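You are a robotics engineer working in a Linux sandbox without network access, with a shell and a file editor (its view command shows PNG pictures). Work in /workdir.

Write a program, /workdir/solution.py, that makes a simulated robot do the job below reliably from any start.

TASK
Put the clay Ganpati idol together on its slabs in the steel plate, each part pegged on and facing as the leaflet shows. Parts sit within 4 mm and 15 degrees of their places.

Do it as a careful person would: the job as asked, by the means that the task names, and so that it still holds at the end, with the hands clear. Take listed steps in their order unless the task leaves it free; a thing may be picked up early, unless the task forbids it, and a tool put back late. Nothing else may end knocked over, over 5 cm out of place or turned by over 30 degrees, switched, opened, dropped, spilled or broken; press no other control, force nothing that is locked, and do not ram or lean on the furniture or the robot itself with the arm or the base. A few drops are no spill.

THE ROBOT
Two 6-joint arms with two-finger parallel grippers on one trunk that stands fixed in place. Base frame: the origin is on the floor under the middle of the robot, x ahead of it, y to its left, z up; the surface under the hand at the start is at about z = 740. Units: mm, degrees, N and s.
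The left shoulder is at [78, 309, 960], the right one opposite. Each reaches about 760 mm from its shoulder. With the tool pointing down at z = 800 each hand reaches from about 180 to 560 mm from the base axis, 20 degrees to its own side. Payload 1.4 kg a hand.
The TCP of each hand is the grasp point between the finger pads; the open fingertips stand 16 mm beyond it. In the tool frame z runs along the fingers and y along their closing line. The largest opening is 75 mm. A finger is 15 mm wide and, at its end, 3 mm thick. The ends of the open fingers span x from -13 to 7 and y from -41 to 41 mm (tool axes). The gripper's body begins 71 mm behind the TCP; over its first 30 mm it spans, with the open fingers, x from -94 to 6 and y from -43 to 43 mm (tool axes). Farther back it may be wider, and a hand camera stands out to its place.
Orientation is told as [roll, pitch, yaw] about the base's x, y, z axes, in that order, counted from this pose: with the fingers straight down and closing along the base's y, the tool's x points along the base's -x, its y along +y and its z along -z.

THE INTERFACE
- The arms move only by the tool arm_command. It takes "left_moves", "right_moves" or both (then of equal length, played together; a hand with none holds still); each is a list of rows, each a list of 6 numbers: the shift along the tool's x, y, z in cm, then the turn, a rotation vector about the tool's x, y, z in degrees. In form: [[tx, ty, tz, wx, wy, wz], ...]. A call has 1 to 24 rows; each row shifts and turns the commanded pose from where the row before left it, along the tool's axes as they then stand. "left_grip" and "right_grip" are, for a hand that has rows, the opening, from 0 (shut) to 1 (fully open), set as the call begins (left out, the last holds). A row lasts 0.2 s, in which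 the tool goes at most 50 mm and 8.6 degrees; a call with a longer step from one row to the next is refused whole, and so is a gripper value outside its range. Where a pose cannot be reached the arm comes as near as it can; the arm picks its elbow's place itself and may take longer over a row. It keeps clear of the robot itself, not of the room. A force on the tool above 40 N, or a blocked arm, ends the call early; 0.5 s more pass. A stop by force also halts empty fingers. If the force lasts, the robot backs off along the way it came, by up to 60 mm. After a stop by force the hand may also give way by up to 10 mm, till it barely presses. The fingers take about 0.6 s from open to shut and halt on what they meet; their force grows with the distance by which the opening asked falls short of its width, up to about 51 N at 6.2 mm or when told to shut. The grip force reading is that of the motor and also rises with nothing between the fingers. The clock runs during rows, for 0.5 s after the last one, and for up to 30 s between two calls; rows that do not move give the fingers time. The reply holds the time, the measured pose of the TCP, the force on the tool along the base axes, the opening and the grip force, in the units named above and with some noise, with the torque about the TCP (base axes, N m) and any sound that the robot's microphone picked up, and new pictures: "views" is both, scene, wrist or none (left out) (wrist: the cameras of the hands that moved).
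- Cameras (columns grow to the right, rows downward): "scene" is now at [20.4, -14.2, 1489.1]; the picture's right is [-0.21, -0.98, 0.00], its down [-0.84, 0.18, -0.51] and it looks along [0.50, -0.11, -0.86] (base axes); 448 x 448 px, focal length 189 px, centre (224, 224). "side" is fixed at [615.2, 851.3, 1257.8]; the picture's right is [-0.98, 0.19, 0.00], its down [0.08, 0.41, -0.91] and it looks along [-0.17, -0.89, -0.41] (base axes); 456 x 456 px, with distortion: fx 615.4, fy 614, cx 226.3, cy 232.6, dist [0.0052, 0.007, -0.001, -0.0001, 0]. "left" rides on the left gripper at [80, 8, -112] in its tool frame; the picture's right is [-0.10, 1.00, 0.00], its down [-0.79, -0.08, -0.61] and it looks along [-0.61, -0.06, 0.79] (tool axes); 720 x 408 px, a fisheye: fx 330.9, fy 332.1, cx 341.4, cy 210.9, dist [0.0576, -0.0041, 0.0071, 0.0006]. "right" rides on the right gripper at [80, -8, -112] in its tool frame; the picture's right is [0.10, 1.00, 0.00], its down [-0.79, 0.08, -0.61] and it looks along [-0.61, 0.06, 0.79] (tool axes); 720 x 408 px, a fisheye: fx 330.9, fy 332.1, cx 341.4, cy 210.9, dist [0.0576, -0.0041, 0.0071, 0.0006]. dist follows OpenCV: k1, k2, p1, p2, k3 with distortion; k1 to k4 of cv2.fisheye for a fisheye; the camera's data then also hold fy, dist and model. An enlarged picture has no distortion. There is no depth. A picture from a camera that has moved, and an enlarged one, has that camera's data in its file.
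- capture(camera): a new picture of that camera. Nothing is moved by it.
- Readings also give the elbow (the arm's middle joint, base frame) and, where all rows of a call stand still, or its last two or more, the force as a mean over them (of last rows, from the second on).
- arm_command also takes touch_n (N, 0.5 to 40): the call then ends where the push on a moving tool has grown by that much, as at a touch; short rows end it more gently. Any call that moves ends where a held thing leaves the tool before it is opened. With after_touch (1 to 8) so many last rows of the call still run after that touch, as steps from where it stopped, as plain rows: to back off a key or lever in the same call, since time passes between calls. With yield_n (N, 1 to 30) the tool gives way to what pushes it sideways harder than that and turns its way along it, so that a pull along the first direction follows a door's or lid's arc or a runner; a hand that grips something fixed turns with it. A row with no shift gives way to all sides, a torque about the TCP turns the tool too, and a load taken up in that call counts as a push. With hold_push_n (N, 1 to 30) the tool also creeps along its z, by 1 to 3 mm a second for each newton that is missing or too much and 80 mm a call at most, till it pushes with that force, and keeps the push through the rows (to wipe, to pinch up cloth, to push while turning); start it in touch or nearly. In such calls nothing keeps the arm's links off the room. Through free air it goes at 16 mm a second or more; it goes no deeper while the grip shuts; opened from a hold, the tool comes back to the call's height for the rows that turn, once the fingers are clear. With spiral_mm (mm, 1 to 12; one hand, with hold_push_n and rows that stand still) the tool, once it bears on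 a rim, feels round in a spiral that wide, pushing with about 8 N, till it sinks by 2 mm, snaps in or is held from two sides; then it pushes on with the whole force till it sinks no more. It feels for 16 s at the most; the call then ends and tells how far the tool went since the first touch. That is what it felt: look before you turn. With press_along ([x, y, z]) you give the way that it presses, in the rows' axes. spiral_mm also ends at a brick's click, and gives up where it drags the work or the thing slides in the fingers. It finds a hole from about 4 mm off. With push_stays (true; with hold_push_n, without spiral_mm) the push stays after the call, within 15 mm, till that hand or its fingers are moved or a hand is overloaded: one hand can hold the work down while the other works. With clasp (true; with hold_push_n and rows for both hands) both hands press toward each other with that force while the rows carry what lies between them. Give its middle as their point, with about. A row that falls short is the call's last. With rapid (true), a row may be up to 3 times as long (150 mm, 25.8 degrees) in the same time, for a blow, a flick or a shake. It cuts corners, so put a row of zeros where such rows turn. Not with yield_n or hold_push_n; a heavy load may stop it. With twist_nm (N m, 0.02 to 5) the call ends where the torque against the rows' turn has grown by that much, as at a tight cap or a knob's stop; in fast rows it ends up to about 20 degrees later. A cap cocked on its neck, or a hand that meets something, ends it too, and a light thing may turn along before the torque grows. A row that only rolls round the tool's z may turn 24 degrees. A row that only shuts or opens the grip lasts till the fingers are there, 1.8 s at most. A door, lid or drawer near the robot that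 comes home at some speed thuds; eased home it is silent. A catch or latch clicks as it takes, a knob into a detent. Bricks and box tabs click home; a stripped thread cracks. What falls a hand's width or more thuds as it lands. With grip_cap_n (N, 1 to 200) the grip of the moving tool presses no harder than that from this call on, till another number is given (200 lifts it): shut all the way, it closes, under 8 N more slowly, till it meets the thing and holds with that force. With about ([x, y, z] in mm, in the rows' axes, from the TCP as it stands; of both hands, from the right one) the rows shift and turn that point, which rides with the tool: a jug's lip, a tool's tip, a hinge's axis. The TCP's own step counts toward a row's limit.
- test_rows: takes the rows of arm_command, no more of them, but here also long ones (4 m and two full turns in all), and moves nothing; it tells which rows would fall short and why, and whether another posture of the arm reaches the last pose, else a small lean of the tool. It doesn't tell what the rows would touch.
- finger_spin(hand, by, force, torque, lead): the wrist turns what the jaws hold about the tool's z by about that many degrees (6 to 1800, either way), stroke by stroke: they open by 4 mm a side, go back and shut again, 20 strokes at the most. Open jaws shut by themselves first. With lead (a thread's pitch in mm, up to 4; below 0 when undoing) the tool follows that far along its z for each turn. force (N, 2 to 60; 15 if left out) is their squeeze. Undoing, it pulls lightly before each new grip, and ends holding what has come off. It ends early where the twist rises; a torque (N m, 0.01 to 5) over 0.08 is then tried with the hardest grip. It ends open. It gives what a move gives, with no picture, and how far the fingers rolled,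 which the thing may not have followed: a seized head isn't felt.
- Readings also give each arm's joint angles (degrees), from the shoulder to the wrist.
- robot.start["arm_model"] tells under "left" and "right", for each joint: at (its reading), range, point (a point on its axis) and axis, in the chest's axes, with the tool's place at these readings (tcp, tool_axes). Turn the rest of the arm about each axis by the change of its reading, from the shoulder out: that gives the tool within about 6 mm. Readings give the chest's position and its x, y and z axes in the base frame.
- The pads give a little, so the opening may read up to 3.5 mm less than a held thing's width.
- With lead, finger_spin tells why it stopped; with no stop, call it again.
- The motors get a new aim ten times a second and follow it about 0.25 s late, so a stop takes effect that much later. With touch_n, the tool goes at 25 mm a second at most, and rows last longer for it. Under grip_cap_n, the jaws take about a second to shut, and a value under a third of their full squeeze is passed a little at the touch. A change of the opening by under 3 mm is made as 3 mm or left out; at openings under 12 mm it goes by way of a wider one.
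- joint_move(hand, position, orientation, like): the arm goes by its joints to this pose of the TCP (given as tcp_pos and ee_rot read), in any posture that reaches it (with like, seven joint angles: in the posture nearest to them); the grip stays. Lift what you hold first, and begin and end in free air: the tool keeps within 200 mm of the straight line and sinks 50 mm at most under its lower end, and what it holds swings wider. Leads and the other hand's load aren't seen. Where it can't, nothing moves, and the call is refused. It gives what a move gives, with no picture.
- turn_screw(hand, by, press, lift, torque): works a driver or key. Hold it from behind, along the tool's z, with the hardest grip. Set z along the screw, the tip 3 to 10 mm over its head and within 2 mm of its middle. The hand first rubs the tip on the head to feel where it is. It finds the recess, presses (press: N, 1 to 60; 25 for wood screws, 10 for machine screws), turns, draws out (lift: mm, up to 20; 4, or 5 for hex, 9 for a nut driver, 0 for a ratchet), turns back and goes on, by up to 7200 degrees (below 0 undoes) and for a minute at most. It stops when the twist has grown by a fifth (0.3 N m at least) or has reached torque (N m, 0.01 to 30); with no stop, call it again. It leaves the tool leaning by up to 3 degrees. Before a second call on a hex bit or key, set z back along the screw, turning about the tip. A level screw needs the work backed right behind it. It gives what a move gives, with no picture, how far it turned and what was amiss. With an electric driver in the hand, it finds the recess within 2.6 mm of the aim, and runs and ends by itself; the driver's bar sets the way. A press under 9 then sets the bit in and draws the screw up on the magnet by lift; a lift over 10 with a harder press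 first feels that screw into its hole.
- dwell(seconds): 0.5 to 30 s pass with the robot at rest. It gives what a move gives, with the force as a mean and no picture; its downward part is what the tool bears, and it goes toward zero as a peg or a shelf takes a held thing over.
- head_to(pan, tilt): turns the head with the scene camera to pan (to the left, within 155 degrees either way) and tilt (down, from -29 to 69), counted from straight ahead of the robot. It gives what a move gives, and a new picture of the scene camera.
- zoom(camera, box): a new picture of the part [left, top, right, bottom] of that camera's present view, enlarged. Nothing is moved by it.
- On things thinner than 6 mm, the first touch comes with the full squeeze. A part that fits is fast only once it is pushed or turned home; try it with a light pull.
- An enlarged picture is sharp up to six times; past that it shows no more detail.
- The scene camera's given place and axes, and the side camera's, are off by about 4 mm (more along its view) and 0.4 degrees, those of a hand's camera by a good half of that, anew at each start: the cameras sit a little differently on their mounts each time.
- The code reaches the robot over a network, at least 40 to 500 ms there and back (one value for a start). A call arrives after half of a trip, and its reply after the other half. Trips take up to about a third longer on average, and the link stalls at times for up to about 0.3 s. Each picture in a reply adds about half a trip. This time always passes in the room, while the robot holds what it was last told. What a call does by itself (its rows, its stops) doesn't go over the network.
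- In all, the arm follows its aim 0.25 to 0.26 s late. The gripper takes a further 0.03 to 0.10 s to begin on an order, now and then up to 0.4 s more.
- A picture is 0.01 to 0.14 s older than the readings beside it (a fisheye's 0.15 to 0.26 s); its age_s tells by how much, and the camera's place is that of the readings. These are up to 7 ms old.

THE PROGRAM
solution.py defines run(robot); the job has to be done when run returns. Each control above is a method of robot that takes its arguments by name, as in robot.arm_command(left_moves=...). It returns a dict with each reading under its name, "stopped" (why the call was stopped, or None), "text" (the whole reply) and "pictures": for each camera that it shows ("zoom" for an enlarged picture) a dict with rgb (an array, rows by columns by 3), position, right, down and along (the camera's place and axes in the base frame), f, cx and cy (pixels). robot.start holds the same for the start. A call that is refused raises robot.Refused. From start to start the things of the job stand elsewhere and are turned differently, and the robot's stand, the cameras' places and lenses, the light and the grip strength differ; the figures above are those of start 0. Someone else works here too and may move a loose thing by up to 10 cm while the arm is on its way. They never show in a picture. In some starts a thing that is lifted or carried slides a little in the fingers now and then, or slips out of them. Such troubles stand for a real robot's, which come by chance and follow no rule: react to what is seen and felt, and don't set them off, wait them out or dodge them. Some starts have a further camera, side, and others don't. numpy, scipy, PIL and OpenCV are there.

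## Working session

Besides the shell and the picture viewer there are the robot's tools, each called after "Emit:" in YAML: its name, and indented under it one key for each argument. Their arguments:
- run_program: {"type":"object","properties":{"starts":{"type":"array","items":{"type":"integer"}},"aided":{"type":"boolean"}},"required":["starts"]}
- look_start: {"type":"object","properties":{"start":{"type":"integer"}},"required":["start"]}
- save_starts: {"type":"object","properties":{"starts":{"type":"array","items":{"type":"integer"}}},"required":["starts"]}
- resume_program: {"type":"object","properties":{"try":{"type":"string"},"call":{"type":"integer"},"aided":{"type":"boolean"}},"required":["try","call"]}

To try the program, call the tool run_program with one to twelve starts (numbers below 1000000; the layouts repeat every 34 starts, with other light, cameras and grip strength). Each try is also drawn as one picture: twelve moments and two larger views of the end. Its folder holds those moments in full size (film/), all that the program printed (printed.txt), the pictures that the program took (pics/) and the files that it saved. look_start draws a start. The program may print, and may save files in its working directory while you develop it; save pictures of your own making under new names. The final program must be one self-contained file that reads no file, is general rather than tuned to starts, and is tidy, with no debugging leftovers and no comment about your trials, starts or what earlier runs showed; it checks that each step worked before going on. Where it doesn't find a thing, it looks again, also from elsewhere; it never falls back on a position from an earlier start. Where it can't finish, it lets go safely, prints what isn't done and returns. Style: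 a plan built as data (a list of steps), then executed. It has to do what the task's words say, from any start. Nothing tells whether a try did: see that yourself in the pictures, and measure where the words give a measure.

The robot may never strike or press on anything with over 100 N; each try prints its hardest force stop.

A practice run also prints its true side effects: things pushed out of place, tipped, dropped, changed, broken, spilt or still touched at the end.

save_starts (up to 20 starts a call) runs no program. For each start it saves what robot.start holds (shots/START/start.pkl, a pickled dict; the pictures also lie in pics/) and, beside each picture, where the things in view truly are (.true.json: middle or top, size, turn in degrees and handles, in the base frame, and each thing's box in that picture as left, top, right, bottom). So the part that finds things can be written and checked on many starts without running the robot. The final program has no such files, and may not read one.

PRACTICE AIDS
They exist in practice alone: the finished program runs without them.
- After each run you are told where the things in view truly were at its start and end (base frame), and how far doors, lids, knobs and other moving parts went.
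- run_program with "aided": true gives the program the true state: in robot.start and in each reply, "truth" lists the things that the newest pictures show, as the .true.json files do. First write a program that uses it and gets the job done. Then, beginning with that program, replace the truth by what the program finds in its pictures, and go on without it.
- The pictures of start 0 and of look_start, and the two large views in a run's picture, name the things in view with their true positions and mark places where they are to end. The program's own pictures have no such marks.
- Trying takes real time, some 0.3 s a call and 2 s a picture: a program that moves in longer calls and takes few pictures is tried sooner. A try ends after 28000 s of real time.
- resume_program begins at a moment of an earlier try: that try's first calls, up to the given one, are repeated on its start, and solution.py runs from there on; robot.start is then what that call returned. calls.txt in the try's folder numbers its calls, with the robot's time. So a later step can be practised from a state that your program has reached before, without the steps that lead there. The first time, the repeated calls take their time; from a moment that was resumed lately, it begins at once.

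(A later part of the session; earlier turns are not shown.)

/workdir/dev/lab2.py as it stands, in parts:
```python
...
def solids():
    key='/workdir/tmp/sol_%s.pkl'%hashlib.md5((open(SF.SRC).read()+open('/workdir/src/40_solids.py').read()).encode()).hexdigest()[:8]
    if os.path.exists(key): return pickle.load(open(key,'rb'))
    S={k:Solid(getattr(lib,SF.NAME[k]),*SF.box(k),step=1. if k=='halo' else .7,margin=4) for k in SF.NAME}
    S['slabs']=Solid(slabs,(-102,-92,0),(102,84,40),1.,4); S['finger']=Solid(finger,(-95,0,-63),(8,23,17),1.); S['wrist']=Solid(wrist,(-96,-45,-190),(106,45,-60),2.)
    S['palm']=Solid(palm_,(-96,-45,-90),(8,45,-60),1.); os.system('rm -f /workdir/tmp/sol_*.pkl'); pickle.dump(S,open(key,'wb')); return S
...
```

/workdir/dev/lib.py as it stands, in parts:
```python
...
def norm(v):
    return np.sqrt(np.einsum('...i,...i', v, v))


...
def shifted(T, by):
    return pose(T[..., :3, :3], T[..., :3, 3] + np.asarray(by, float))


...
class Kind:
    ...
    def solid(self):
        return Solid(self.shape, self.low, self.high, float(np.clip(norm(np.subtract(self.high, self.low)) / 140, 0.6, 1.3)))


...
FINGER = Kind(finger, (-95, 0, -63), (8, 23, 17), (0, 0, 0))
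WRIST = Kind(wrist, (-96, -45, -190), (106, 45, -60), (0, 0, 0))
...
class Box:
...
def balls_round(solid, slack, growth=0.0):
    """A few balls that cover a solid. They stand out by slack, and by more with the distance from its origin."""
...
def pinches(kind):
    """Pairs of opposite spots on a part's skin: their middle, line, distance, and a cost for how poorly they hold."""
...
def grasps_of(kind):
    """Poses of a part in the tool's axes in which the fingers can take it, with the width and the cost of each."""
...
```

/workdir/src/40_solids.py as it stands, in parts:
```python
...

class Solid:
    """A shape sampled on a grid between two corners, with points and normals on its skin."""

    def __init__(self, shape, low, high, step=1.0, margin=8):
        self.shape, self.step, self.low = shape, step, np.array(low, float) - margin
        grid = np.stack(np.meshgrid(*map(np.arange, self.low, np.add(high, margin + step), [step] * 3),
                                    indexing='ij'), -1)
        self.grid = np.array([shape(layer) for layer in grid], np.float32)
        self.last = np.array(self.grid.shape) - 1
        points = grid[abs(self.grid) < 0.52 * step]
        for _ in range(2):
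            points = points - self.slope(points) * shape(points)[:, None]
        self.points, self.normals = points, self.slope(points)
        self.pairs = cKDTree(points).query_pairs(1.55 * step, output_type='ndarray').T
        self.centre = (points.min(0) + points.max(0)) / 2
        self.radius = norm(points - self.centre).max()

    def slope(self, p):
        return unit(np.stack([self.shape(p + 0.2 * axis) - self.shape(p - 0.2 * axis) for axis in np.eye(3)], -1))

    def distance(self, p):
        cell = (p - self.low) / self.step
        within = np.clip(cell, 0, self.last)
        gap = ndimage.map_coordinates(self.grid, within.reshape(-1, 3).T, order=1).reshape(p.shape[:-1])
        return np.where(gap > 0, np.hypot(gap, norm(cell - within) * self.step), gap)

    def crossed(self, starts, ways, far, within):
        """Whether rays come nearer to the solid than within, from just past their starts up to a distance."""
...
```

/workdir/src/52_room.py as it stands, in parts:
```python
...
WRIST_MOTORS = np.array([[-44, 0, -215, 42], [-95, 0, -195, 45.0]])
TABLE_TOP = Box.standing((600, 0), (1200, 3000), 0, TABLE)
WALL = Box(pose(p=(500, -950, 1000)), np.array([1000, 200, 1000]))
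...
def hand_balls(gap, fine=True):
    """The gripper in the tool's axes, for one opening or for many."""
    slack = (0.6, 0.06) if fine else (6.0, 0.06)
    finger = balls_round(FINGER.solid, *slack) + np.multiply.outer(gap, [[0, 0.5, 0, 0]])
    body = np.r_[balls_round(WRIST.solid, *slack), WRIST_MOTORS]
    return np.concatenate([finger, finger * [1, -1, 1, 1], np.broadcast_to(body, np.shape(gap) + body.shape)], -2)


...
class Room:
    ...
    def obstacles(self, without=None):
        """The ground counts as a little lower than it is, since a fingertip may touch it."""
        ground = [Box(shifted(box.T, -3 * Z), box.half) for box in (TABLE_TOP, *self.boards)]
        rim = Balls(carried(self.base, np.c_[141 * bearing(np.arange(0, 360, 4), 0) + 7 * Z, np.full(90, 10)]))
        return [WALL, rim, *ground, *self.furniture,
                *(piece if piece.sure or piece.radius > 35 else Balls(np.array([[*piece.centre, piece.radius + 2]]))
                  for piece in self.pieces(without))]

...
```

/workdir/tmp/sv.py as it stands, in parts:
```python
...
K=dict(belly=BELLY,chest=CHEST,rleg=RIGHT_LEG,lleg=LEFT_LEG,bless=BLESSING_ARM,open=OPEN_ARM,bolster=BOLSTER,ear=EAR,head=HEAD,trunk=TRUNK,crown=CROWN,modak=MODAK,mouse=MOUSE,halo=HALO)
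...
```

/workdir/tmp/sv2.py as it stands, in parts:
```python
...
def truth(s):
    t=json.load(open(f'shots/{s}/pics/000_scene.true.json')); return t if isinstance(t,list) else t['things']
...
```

```bash
cd /workdir; cat src/48_survey.py; cat solution.py; cat build.py; cat dev/rec.py; cat tmp/sv2.py
```

```text
# ======================================================================== what stands on the table

BOARD = TABLE + 12


@dataclass(eq=False)
class Box:
    T: np.ndarray
    half: np.ndarray

    @property
    def centre(self):
        return self.T[:3, 3]

    @property
    def radius(self):
        return norm(self.half)

    @classmethod
    def standing(cls, centre, size, yaw, top):
        return cls(pose(rot(Z, yaw), (*centre, top - 100)), np.array([size[0] / 2, size[1] / 2, 100]))

    def distance(self, points):
        return block((points - self.T[:3, 3]) @ self.T[:3, :3], 0, self.half)


def level_at(boards, points):
    """The height of the table, or of the last of the boards, under points."""
    level = np.full(np.shape(points)[:-1], TABLE)
    for board in boards:
        level[board.distance(points * np.array([1, 1, 0]) + Z * TABLE) < 0] = board.centre[2] + board.half[2]
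    return level


def blobs(mask, least):
    """The connected pieces of a mask that have so many pixels at least, the largest first."""
    _, labels, stats, _ = cv2.connectedComponentsWithStats(np.uint8(mask))
    sizes = stats[:, cv2.CC_STAT_AREA]
    return (labels == k for k in np.argsort(-sizes) if k and sizes[k] >= least)


def pixels_of(mask):
    return np.argwhere(mask)[:, ::-1] + 0.5


def grown(mask, pixels):
    """A mask widened, or narrowed by a negative number."""
    disc = cv2.getStructuringElement(cv2.MORPH_ELLIPSE, (2 * int(abs(pixels) + 0.5) + 1,) * 2)
    return (cv2.dilate if pixels > 0 else cv2.erode)(np.uint8(mask), disc) > 0


def marked(view, uv):
    mask = np.zeros(view.rgb.shape[:2], bool)
    mask[tuple(uv[view.shows(uv, 0)].astype(int).T[::-1])] = True
    return mask


def silhouette(body, view, margin=0.0):
    mask, scale = marked(view, view.project(apply(body.T, body.solid.points))), view.scale(body.centre)
    return grown(grown(mask, (margin + 1) * scale), -scale) if mask.any() else mask


def mosaic(tiles, whole, low, high):
    """Enlarged pictures from one eye, matched in brightness to the whole one, as one that looks straight down."""
    eye, scale = whole.eye, 1.2
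    size = np.int32(scale * np.subtract(high, low))
    plan = View(np.zeros((*size, 3), np.uint8), pose(frame(-Z, -Y), eye), scale * (eye[2] - TABLE),
                scale * (np.array(high) - eye[:2])[::-1])
    total, weights = np.zeros((*size, 3), np.float32), np.full((*size, 1), 1e-6, np.float32)
    for tile in tiles:
        height, width = tile.rgb.shape[:2]
        uv = np.dstack(np.meshgrid(np.linspace(20, width - 20, 25), np.linspace(20, height - 20, 25)))
        gain = np.median((sample(whole.rgb, whole.project(eye + 500 * tile.rays(uv))) + 1.0) / (sample(tile.rgb, uv) + 1.0),
                         (0, 1))
        weight = plan.repaint(tile, np.float32(np.outer(np.hanning(height), np.hanning(width)) ** 2))[..., None]
        total += plan.repaint(tile) * np.float32(gain) * weight
        weights += weight
    total /= weights
    plan.rgb = np.uint8(np.minimum(total * (165 / np.percentile(total[::8, ::8].mean(2), 70)), 255))
    return plan


def find_base(plan):
    """The slabs' pose: they are the largest oblong of clay. Its height tells by how much the camera's is off."""
    found = []
    for blob in itertools.islice(blobs(grown(grown(plan.clay > 0.5, 8), -8), 15000), 4):
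        centre, size, yaw = cv2.minAreaRect(np.float32(plan.on_level(pixels_of(blob), TABLE + 15)[:, :2]))
        if 140 < min(size) and max(size) < 260:
            close = plan.facing(np.array([*centre, TABLE]), 170, 1.3)
            for half_turn in (0, 180):
                T = pose(rot(Z, yaw + half_turn + 90 * (size[0] < size[1])), (*centre, TABLE))
                chain = loosely(T, T[:3, 3], (0, 0, 8), (15, 15, 7))
                shots = [Shot(close, (), {SLABS: (SLABS.solid, chain)})]
                slide(shots, chain[1], (20, 20, 0))
                fit(shots, (6, 5, 4, 3, 2, 1.5), 2.5)
                found.append((agreement(shots, SLABS)[0], end_of(chain)))
                log('base', found[-1][0], found[-1][1][:3, 3])  # dev
    share, T = max(found, key=lambda entry: entry[0], default=(0, None))
    return T if share > 0.3 else None


def find_furniture(plan, base):
    """The boards, and boxes round what else is in the way: pegs and post on the boards, cloth, pots, the leaflet."""
    def footprint(mask, level):
        return cv2.minAreaRect(np.float32(plan.on_level(pixels_of(mask), level)[:, :2]))

    r, g, b = np.moveaxis(np.log(cv2.GaussianBlur(plan.rgb, (0, 0), 1) + np.float32(8)), 2, 0)
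    clay = grown(plan.clay > 0.5, 3)
    plate = cv2.circle(np.zeros(clay.shape, np.uint8), np.int32(plan.project(base[:3, 3] + 12 * Z)), 190, 1, -1) > 0
    ground = np.median((r - g)[plan.rgb.any(2) & (r > 4.6)])
    ruddy = grown(grown((r - g > ground + 0.2) & ~plate, -2), 2)
    boards, others, on_board = [], [], np.zeros(clay.shape, np.uint8)
    for blob in blobs(grown(grown(ruddy, 5), -5), 1500):
        centre, size, yaw = footprint(blob, BOARD - 4)
        if min(size) > 120 and blob.sum() > 0.7 * 1.44 * size[0] * size[1] and np.median((g - b)[blob]) > 0.12:
            boards.append(Box.standing(centre, size, yaw, BOARD))
            cv2.fillConvexPoly(on_board, cv2.convexHull(np.int32(pixels_of(blob))), 1)
        elif min(size) > 35 and centre[0] > base[0, 3] - 200:
            others.append(Box.standing(*footprint(blob, TABLE + 10), TABLE + 55))
    tan = grown(on_board, -3) & ~clay & (g - b > 0.25) & (g > np.median(g[on_board > 0]) + 0.2) & ~ruddy
    for blob in blobs(tan, 15):
        points = plan.on_level(pixels_of(blob), BOARD)[:, :2]
        away = unit(points.mean(0) - plan.eye[:2])
        foot = points[points @ away < (points @ away).min() + 6].mean(0)
        tall = blob.sum() > 250
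        others.append(Box.standing(foot + 10 * away * tall, (26, 26) if tall else (6, 6), np.degrees(np.arctan2(*base[1::-1, 0])),
                                   BOARD + (84 if tall else 12)))
    ink = cv2.morphologyEx(g, cv2.MORPH_BLACKHAT, np.ones((7, 7), np.uint8)) > 0.1
    ink &= ~(plate | grown(clay | ruddy | (on_board > 0) | ~plan.rgb.any(2), 7))
    return boards, [*others, find_leaflet(plan.on_level(pixels_of(ink), TABLE), base)]


def find_leaflet(ink, base):
    """A box behind the leaflet, which leans back: its foot is a long line of ink with bare table before it."""
    found = []
    for yaw in np.arange(-24, 24, 0.5):
        T = base @ pose(rot(Z, yaw))
        cells = np.histogram2d(*apply(inv(T), ink).T[:2], (np.arange(-320, 324, 4), np.arange(110, 330, 2)))[0] > 0
        line = (cells[:, :-1] | cells[:, 1:]).sum(0)
        for k in range(12, 75):
            found.append((line[k] - 2 * line[k - 12:k - 5].mean(), T @ pose(p=(0, 111 + 2 * k, 0)), cells[:, k - 1:k + 20]))
    _, T, cells = max(found, key=lambda entry: entry[0])
    inked = np.convolve(np.minimum(cells.sum(1), 3) - 0.5, np.ones(104), 'valid')
    return Box(T @ pose(rot(X, -34), (4 * inked.argmax() - 112, -8, 0)) @ pose(p=(0, 100, 130)), np.array([228, 100, 200]))


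import sys; sys.path.insert(0,'/workdir/dev')
from lib import *
from rec import Rec
import pickle
def run(robot):
    r=Rec(robot); A={h:Arm(r,h) for h in HANDS}; g=np.random.default_rng(int(abs(robot.start['left_tcp_pos'][0])*10))
    for h,a in A.items():
        a.recover_aim(); a.follow(joint_line(a.q,PARKED*[SIDE[h],1,1,1,1,1]))
    r.tag='whole'; w=View.of(r.head_to(pan=-10,tilt=58)['pictures']['scene']); r.tag='tile'
    P=np.dstack(np.meshgrid(np.arange(180,860,20),np.arange(-760,560,20),[TABLE],indexing='ij')).reshape(69*0+34,3,-1) if 0 else np.array([(x,y,TABLE) for x in range(180,860,20) for y in range(-760,560,20)])
    uv=w.project(P); n=0
    for top in np.arange(uv[:,1].min(),uv[:,1].max()-12,62):
        u=uv[(uv[:,1]>=top)&(uv[:,1]<top+75),0]
        for left in np.linspace(u.min(),u.max()-75,int(np.ceil((np.ptp(u)-75)/64))+1):
            l=int(np.clip(left,0,448-75)); t=int(np.clip(top,0,448-75)); r.zoom(camera='scene',box=[l,t,l+75,t+75]); n+=1
    r.say('tiles',n); out=[]
    for rep in range(3):
      for h,a in A.items():
        q=np.array([SIDE[h]*[20,-20,-50][rep],[0,5,10][rep],[115,110,100][rep],55,0,0.]); a.follow(joint_line(a.q,q))
        for _ in range(45):
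            while True:
                t=np.array([SIDE[h]*g.uniform(-90,50),g.uniform(-50,70),g.uniform(50,170),g.uniform(-85,85),g.uniform(-85,85),g.uniform(-115,115)])
                Q=np.linspace(a.motors,t,25)[1:]; T=fk(h,Q)
                if ik(h,T)[1].min()>2 and T[:,2,3].min()>750 and T[-1,0,3]>150 and T[-1,2,3]<1100: break
            rows,_=rows_to(a.aim,T); out.append((h,Q,A[OTHER[h]].motors,robot.test_rows(**{h+'_moves':rows})['text']))
        a.follow(joint_line(a.q,PARKED*[SIDE[h],1,1,1,1,1]))
    pickle.dump(out,open('out.pkl','wb'))
import glob,sys,re
src=''.join(open(f).read().strip('\n')+'\n\n\n' for f in sorted(glob.glob('/workdir/src/[0-9]*.py'))).rstrip('\n')+'\n'
hook="""
class DEV:
    say=staticmethod(lambda *a,**k:None); keep=staticmethod(lambda *a,**k:None)
def log(*a): DEV.say(*a)
def keep(*a,**k): DEV.keep(*a,**k)
"""
open('/workdir/dev/lib.py','w').write(src+hook)
if 'final' in sys.argv: open('/workdir/solution.py','w').write(''.join(l for l in src.splitlines(True) if not l.rstrip().endswith('# dev')))
import pickle,cv2,numpy as np
class Rec:
    """Wraps the robot and logs every call."""
    def __init__(s,robot):
        s.r=robot; s.start=robot.start; s.Refused=robot.Refused; s.n=0; s.tag=None; s.last=robot.start; s.keep('start',{},robot.start)
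    def keep(s,name,args,r):
        e={k:v for k,v in r.items() if k!='pictures'}
        e['pictures']={k:{**p,'rgb':cv2.imencode('.png',p['rgb'])[1]} for k,p in r.get('pictures',{}).items()}
        e.update(_name=name,_args=args,_tag=s.tag,_n=s.n); s.put(e)
    def put(s,e):
        with open('log.pkl','ab') as f: pickle.dump(e,f)
    def mark(s,**k): s.put(dict(_name='mark',_tag=s.tag,_n=s.n,pictures={},**k))
    def say(s,*a):
        with open('say.txt','a') as f: print(s.n,'t%.0f'%s.last.get('t',0),*a,file=f)
    def __getattr__(s,name):
        def f(**a):
            r=getattr(s.r,name)(**a); s.n+=1
            if 't' in r and 'left_tcp_pos' in r: s.last=r
            s.keep(name,a,r); return r
        return f
from sv import *
import json,os
def plan14(s):
    if not os.path.exists(f'runs/014_start{s}'): return plan_of(s)[1]
    L=load(f'runs/014_start{s}'); w=[vw(e,'scene') for e in L if e['_tag']=='whole'][0]; T=[vw(e) for e in L if e['_tag']=='tile' and e['pictures']]
    return mosaic(T,w,(150,-800),(930,620))
def truth(s):
    t=json.load(open(f'shots/{s}/pics/000_scene.true.json')); return t if isinstance(t,list) else t['things']
if __name__=='__main__':
  ims=[]
  for s in map(int,sys.argv[1:]):
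    t0=time.process_time(); p=plan14(s); B=find_base(p); up=(B[:3,3]-p.eye)*(TABLE-B[2,3])/(B[2,3]-p.eye[2]); p.T=shifted(p.T,up); B=shifted(B,up); t2=time.process_time(); boards,others=find_furniture(p,B); t3=time.process_time(); t=truth(s); off=B[:3,3]-t[0]['centre']; off[2]=0
    F=recognise(p,[K[k] for k in KIND.values()],[Body(SLABS.solid,B)],boards,lambda c:norm((c-B[:3,3])[:2])>150 and B[0,3]-240<c[0]<B[0,3]+330 and others[-1].distance(c)>-10); out=[]
    pickle.dump((B,boards,others,[([k for k in K if K[k] is g.kind][0],g.T,g.share) for g in F]),open(f'tmp/room_{s}.pkl','wb'))
    for i,k in KIND.items():
        g=min([g for g in F if g.kind is K[k]],key=lambda g:norm(g.T[:3,3]-t[min(i,15)]['centre']),default=None)
        if g is None: out.append(k+' MISSING'); continue
        if i==16: out+=['halo q%.2f'%g.share]*int(g.share<.7); continue
        d=norm(g.T[:3,3]-t[i]['centre']-off); a=angle(g.T[:3,2],Z)-t[i]['tilt']; n=360/g.kind.alike; y=(np.degrees(np.arctan2(g.T[1,0],g.T[0,0]))-t[i]['yaw']+n/2)%n-n/2
        if d>18+24*(k=='trunk') or abs(a)>12 or abs(y)>15 and t[i]['tilt']<40 or g.share<.6: out.append('%s d%.0f t%.0f y%.0f q%.2f'%(k,d,a,y,g.share))
    print(s,'%.1f %.1f %.1f'%(t2-t0,t3-t2,time.process_time()-t3),off[:2],len(boards),len(others),out,flush=True)
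    im=p.rgb.copy(); boxes(im,p,boards,(0,255,255)); boxes(im,p,others[:-1],(255,0,255)); cv2.polylines(im,[p.project(apply(others[-1].T,[[-228,-100,0],[-228,-100,-130],[228,-100,-130],[228,-100,0]])).astype(np.int32)],False,(255,0,255),2)
    for g in F:
        for q in p.project(Body(g.kind.solid,g.T).rim(p.eye)[0]).astype(int): cv2.circle(im,q,1,(0,255,0) if g.share>.7 else (255,0,0),-1)
    ims.append(cv2.resize(im[60:860,200:],None,fx=.5,fy=.5,interpolation=cv2.INTER_AREA)[:,:700])
  ims=(ims+[ims[0]*0])[:6]; cv2.imwrite('tmp/a.png',np.concatenate([np.concatenate(ims[i:i+2],1) for i in range(0,len(ims)-1,2)])[...,::-1])
```

```bash
cd /workdir; cat tmp/sv.py | head -30; cat > tmp/d1.py <<'E'
from rt import *
np.set_printoptions(precision=2,suppress=True,linewidth=200)
for n,k in K.items():
    if n in ('slabs','base'): continue
    t=time.process_time(); P=[]
    for m,l,w,c in pinches(k):
        if c>7: break
        P.append((m,l,w,c))
    G,W,C=grasps_of(k)
    hor=sum(abs(p[1][2])<.15 for p in P)
    print(n,len(P),'horizontal',hor,'grasps',len(G),'maxcost %.1f'%C.max(),'%.1fs'%(time.process_time()-t))
    if n in('bolster','ear','open'):
        for p in P[:10]: print('   ',p[0],p[1],'%.1f %.1f'%p[2:])
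print(len(balls_round(FINGER.solid,.6,.06)),len(balls_round(WRIST.solid,.6,.06)))
b=balls_round(FINGER.solid,.6,.06); print(b[np.argsort(-b[:,2])][:14])
E
cd tmp && cd .. && python tmp/d1.py
```

```text
import sys; sys.path.insert(0,'/workdir/dev')
from data import *
K=dict(belly=BELLY,chest=CHEST,rleg=RIGHT_LEG,lleg=LEFT_LEG,bless=BLESSING_ARM,open=OPEN_ARM,bolster=BOLSTER,ear=EAR,head=HEAD,trunk=TRUNK,crown=CROWN,modak=MODAK,mouse=MOUSE,halo=HALO)
def plan_of(s):
    D=start_data(s); T=[mkview(d) for d in D['views'] if d['h']=='scene']; L=load(f'runs/007_start{s}'); e=[e for e in L if 'scene' in e['pictures']][-1]; w=vw(e,'scene'); z=[e for e in L if e['_tag']=='base'][0]
    sc=T[0].T@inv(vw(z).T); return D,mosaic(T,w.at(sc@w.T),(150,-760),(930,600))
def boxes(im,v,bs,col):
    for b in bs:
        c=np.array(list(itertools.product([-1,1],repeat=3)))*b.half; P=apply(b.T,c); P[:,2]=np.maximum(P[:,2],740); uv=v.project(P).astype(int)
        for i,j in itertools.combinations(range(8),2):
            if bin(i^j).count('1')==1: cv2.line(im,uv[i],uv[j],col,2)
if __name__=='__main__':
  ims=[]
  for s in map(int,sys.argv[1:]):
    t0=time.process_time(); D,p=plan_of(s); t1=time.process_time(); B=find_base(p); t2=time.process_time(); boards,others=find_furniture(p,B); t3=time.process_time()
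    F=recognise(p,[K[k] for k in KIND.values()],[Body(SLABS.solid,B)],boards,lambda c:norm((c-B[:3,3])[:2])>150 and c[0]<B[0,3]+330 and c[0]>B[0,3]-260); P=pickle.load(open(f'tmp/poses_{s}.pkl','rb')); out=[]
    for i,k in KIND.items():
        g=min([g for g in F if g.kind is K[k]],key=lambda g:norm(g.T[:3,3]-P[i][:3,3]),default=None)
        if g is None: out.append(k+' MISSING'); continue
        d=norm(g.T[:3,3]-P[i][:3,3]); a=min(norm(rotvec(P[i][:3,:3].T@g.T[:3,:3]@rot(Z,360/g.kind.alike*n))) for n in range(g.kind.alike))
        if d>6 or a>12 or g.share<.7: out.append('%s d%.0f a%.0f q%.2f'%(k,d,a,g.share))
    print(s,'%.1f %.1f %.1f %.1f'%(t1-t0,t2-t1,t3-t2,time.process_time()-t3),B[:2,3]-D['B'][:2,3],len(boards),len(others),out,flush=True)
    im=p.rgb.copy(); boxes(im,p,boards,(0,255,255)); boxes(im,p,others,(255,0,255))
    for g in F:
        for q in p.project(Body(g.kind.solid,g.T).rim(p.eye)[0]).astype(int): cv2.circle(im,q,1,(0,255,0) if g.share>.7 else (255,0,0),-1)
    ims.append(cv2.resize(im[:,150:],None,fx=.62,fy=.62,interpolation=cv2.INTER_AREA))
  ims=(ims+[ims[0]*0])[:6]; cv2.imwrite('tmp/a.png',np.concatenate([np.concatenate(ims[i:i+2],1) for i in range(0,len(ims)-1,2)])[...,::-1])
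belly 5 horizontal 1 grasps 476 maxcost 4.4 1.5s
chest 30 horizontal 7 grasps 1025 maxcost 8.9 0.9s
rleg 43 horizontal 4 grasps 1355 maxcost 8.8 0.9s
lleg 38 horizontal 5 grasps 1081 maxcost 8.4 0.9s
bless 65 horizontal 14 grasps 2263 maxcost 8.8 1.0s
open 54 horizontal 11 grasps 2226 maxcost 8.7 1.0s
    [ 1.46 23.45 -3.49] [ 0.01 -0.95  0.32] 20.0 0.3
    [  2.71   4.99 -15.29] [-0.05 -0.07  1.  ] 17.6 0.5
    [ 2.15 22.55 -6.11] [-0.34 -0.91  0.22] 20.0 0.5
    [ 1.91 22.83 -5.28] [ 0.34 -0.86  0.38] 20.0 0.6
    [  2.85   6.78 -16.13] [ 0.86 -0.09 -0.49] 19.6 0.6
    [  2.89   6.41 -16.16] [-0.99  0.02  0.16] 19.6 0.7
    [  2.89   6.31 -16.13] [-0.86  0.03 -0.5 ] 19.6 0.7
    [ 2.45 21.94 -7.52] [ 0.62  0.77 -0.13] 20.0 0.9
    [-0.23 25.89  3.05] [-0.04 -0.95  0.31] 20.4 1.0
    [  3.72  16.64 -15.74] [ 0.89 -0.27  0.38] 20.8 1.0
bolster 19 horizontal 2 grasps 1430 maxcost 8.0 0.4s
    [1.4 0.  0.1] [ 0.  0. -1.] 21.2 0.2
    [-3.41 -0.04 -1.02] [0.05 0.86 0.51] 23.6 0.7
    [-3.42  0.04 -1.01] [ 0.05 -0.95  0.3 ] 23.6 0.7
    [-3.4   0.04 -0.99] [ 0.05 -0.98 -0.21] 23.6 0.7
    [-2.2  -0.08 -0.94] [ 0.05  0.78 -0.62] 23.6 0.8
    [ 9.8 -0.6  0.3] [ 0.  0. -1.] 21.6 0.9
    [11.62 -0.02 -0.99] [-0.05  0.84 -0.54] 24.4 1.3
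    [-11.7   0.   -1. ] [-0.06 -0.84  0.54] 24.4 1.3
    [-11.7  -0.   -1. ] [-0.06  0.97 -0.24] 24.4 1.4
    [11.7 -0.  -1. ] [ 0.04  0.97 -0.24] 24.4 1.4
ear 55 horizontal 48 grasps 2531 maxcost 8.5 0.7s
    [-4.8  0.1 -1.2] [ 0. -1.  0.] 5.2 0.5
    [-4.2 -0.1 -7.2] [0. 1. 0.] 5.2 0.6
    [-13.56  -0.01  -4.95] [-0.71  0.7   0.02] 14.4 0.6
    [-13.56   0.01  -4.95] [-0.7  -0.72  0.02] 14.4 0.7
    [-13.67  -0.02   1.07] [-0.78  0.62  0.02] 14.0 0.7
    [-4.8 -0.1  5.4] [0. 1. 0.] 5.2 0.7
    [-13.68   0.02   1.05] [-0.64 -0.77  0.02] 14.0 0.8
    [-13.56   0.01  -5.01] [-0.35 -0.94  0.03] 14.4 0.8
    [-13.44  -0.03 -10.58] [0.79 0.62 0.05] 14.8 0.8
    [-13.59   0.03  -4.51] [ 0.4  -0.92  0.04] 14.4 0.8
head 49 horizontal 11 grasps 2274 maxcost 7.4 1.2s
trunk 79 horizontal 22 grasps 1713 maxcost 8.6 1.3s
crown 6 horizontal 4 grasps 298 maxcost 8.1 0.6s
modak 4 horizontal 1 grasps 576 maxcost 5.3 0.2s
mouse 17 horizontal 2 grasps 276 maxcost 5.8 0.4s
halo 58 horizontal 58 grasps 3553 maxcost 7.2 0.8s
99 52
[[ -3.68   1.46  15.08   2.4 ]
 [  4.84   1.46  14.13   2.96]
 [  3.89   1.46  14.13   2.94]
 [ -0.84   1.46  14.13   2.91]
 [ -5.57   1.46  12.24   2.87]
 [ -2.73   1.46  11.3    2.76]
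 [  2.     2.41  10.35   2.65]
 [  4.84   1.46   9.4    2.7 ]
 [ -5.57   2.41   8.46   2.9 ]
 [ -8.41   2.41   8.46   3.01]
 [  5.78   2.41   8.46   2.45]
 [  2.     2.41   7.51   2.9 ]
 [ -1.78   2.41   7.51   2.9 ]
 [-10.3    2.41   6.57   3.3 ]]
```

```bash
cd /workdir; cat > tmp/d2.py <<'E'
from sv2 import *
for s in range(20):
    t=truth(s); o=[]
    for i,k in KIND.items():
        if i>15: continue
        c=np.array(t[i]['centre']); r=min(norm((c-SHOULDER[h])[:2]) for h in HANDS)
        if r>570: o.append('%s r%.0f (%.0f,%.0f,%.0f) y%.0f t%.0f'%(k,r,*c,t[i]['yaw'],t[i]['tilt']))
    print(s,np.round(t[0]['centre'][:2]),'; '.join(o))
E
python tmp/d2.py
```

```text
0 [ 475. -196.] head r667 (685,66,767) y-27 t0; crown r659 (679,-526,762) y-91 t0
1 [ 518. -149.] head r618 (626,53,778) y-85 t0; trunk r702 (744,140,756) y104 t101; crown r664 (706,-455,762) y-130 t0
2 [ 515. -148.] head r633 (688,221,769) y-163 t10
3 [ 533. -240.] ear r621 (587,-628,773) y-74 t6; head r715 (727,42,767) y39 t0; trunk r583 (623,149,771) y-72 t88; crown r716 (732,-547,762) y111 t0
4 [ 414. -251.] 
5 [ 427. -147.] 
6 [ 433. -140.] trunk r592 (614,92,756) y-18 t101
7 [ 481. -247.] head r604 (605,-39,778) y7 t0; trunk r586 (604,83,765) y-3 t77; crown r627 (656,-494,762) y102 t0
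8 [510. -90.] head r606 (648,155,778) y14 t0; trunk r696 (756,282,756) y123 t101
9 [ 433. -140.] trunk r572 (631,272,756) y132 t101
10 [ 409. -252.] crown r604 (624,-515,762) y172 t0
11 [ 476. -238.] trunk r611 (633,89,750) y28 t54; crown r642 (666,-513,762) y-41 t0
12 [ 524. -137.] head r619 (655,131,778) y21 t0; trunk r694 (751,234,756) y104 t101; crown r692 (735,-451,762) y-90 t0
13 [ 422. -149.] 
14 [ 417. -181.] crown r586 (612,-498,762) y-167 t0
15 [489. -80.] head r666 (723,237,766) y112 t0; trunk r600 (656,230,756) y-69 t69
16 [ 417. -243.] head r582 (608,103,767) y-113 t0; trunk r615 (600,-5,746) y35 t105
17 [ 504. -144.] trunk r661 (706,161,756) y-10 t101
18 [ 433. -190.] head r577 (621,167,767) y-177 t0
19 [ 483. -140.] trunk r681 (714,110,756) y82 t101; crown r607 (656,-416,762) y76 t0
```

```bash
cd /workdir; python - <<'E'
import re
def sub(f,a,b):
    s=open(f).read(); assert s.count(a)==1,(f,a,s.count(a)); open(f,'w').write(s.replace(a,b))
f='src/40_solids.py'
sub(f,'''class Solid:
    """A shape sampled on a grid between two corners, with points and normals on its skin."""

    def __init__(self, shape, low, high, step=1.0, margin=8):
        self.shape, self.step, self.low = shape, step, np.array(low, float) - margin
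        grid = np.stack(np.meshgrid(*map(np.arange, self.low, np.add(high, margin + step), [step] * 3),
                                    indexing='ij'), -1)
        self.grid = np.array([shape(layer) for layer in grid], np.float32)
        self.last = np.array(self.grid.shape) - 1
        points = grid[abs(self.grid) < 0.52 * step]
''','''class Grid:
    """A shape's distances sampled between two corners and a margin round them."""

    def __init__(self, shape, low, high, step, margin):
        self.shape, self.step, self.low = shape, step, np.array(low, float) - margin
        xs, ys, zs = map(np.arange, self.low, np.add(high, margin + step), [step] * 3)
        layer = np.stack(np.meshgrid(0.0, ys, zs, indexing='ij'), -1)[0]
        self.grid = np.array([shape(layer + x * X) for x in xs], np.float32)
        self.last = np.array(self.grid.shape) - 1

    def distance(self, p):
        cell = (p - self.low) / self.step
        within = np.clip(cell, 0, self.last)
        gap = ndimage.map_coordinates(self.grid, within.reshape(-1, 3).T, order=1).reshape(p.shape[:-1])
        return np.where(gap > 0, np.hypot(gap, norm(cell - within) * self.step), gap)


class Solid(Grid):
    """A finely sampled shape with points and normals on its skin."""

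    def __init__(self, shape, low, high, step):
        super().__init__(shape, low, high, step, 8)
        self.surroundings = Grid(shape, low, high, 5, 70)
        points = self.low + step * np.argwhere(abs(self.grid) < 0.52 * step)
''')
sub(f,'''    def distance(self, p):
        cell = (p - self.low) / self.step
        within = np.clip(cell, 0, self.last)
        gap = ndimage.map_coordinates(self.grid, within.reshape(-1, 3).T, order=1).reshape(p.shape[:-1])
        return np.where(gap > 0, np.hypot(gap, norm(cell - within) * self.step), gap)

    def crossed''','''    def distance(self, p):
        gap = super().distance(p)
        gap[gap > 8] = self.surroundings.distance(p[gap > 8])
        return gap

    def crossed''')
f='src/52_room.py'
sub(f,'''    slack = (0.6, 0.06) if fine else (6.0, 0.06)
    finger = balls_round(FINGER.solid, *slack) + np.multiply.outer(gap, [[0, 0.5, 0, 0]])
    body = np.r_[balls_round(WRIST.solid, *slack), WRIST_MOTORS]
''','''    finger = balls_round(FINGER.solid, 0.3 if fine else 5, 0.04) + np.multiply.outer(gap, [[0, 0.5, 0, 0]])
    body = np.r_[balls_round(WRIST.solid, 3 if fine else 10), WRIST_MOTORS]
''')
sub(f,'''        """The ground counts as a little lower than it is, since a fingertip may touch it."""
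        ground = [Box(shifted(box.T, -3 * Z), box.half) for box in (TABLE_TOP, *self.boards)]
''','')
sub(f,"return [WALL, rim, *ground, *self.furniture,","return [WALL, TABLE_TOP, rim, *self.boards, *self.furniture,")
E
python build.py; cat > tmp/d3.py <<'E'
from rt import *
for sl in((.3,.04),(5,.04),(3,0),(10,0),(2,0)):
  for k in (FINGER,WRIST): 
    t=time.process_time(); print(sl,k.shape.__name__,len(balls_round(k.solid,*sl)),'%.1f'%(time.process_time()-t))
b=balls_round(WRIST.solid,3,0.)
for th in (45,50,55): d=np.array([np.sin(np.radians(th)),0,np.cos(np.radians(th))]); print(th,(b[:,:3]@d+b[:,3]).max(),(WRIST.solid.points@d).max())
E
python tmp/d3.py
```

```text
(0.3, 0.04) finger 165 0.6
(0.3, 0.04) wrist 81 0.8
(5, 0.04) finger 29 0.2
(5, 0.04) wrist 36 0.2
(3, 0) finger 85 0.2
(3, 0) wrist 99 0.2
(10, 0) finger 16 0.2
(10, 0) wrist 32 0.2
(2, 0) finger 119 0.2
(2, 0) wrist 123 0.2
45 -3.963813863976874 -2.121320343559651
50 9.04819095380099 10.890347847913997
55 22.138218222825525 23.81913391649321
```

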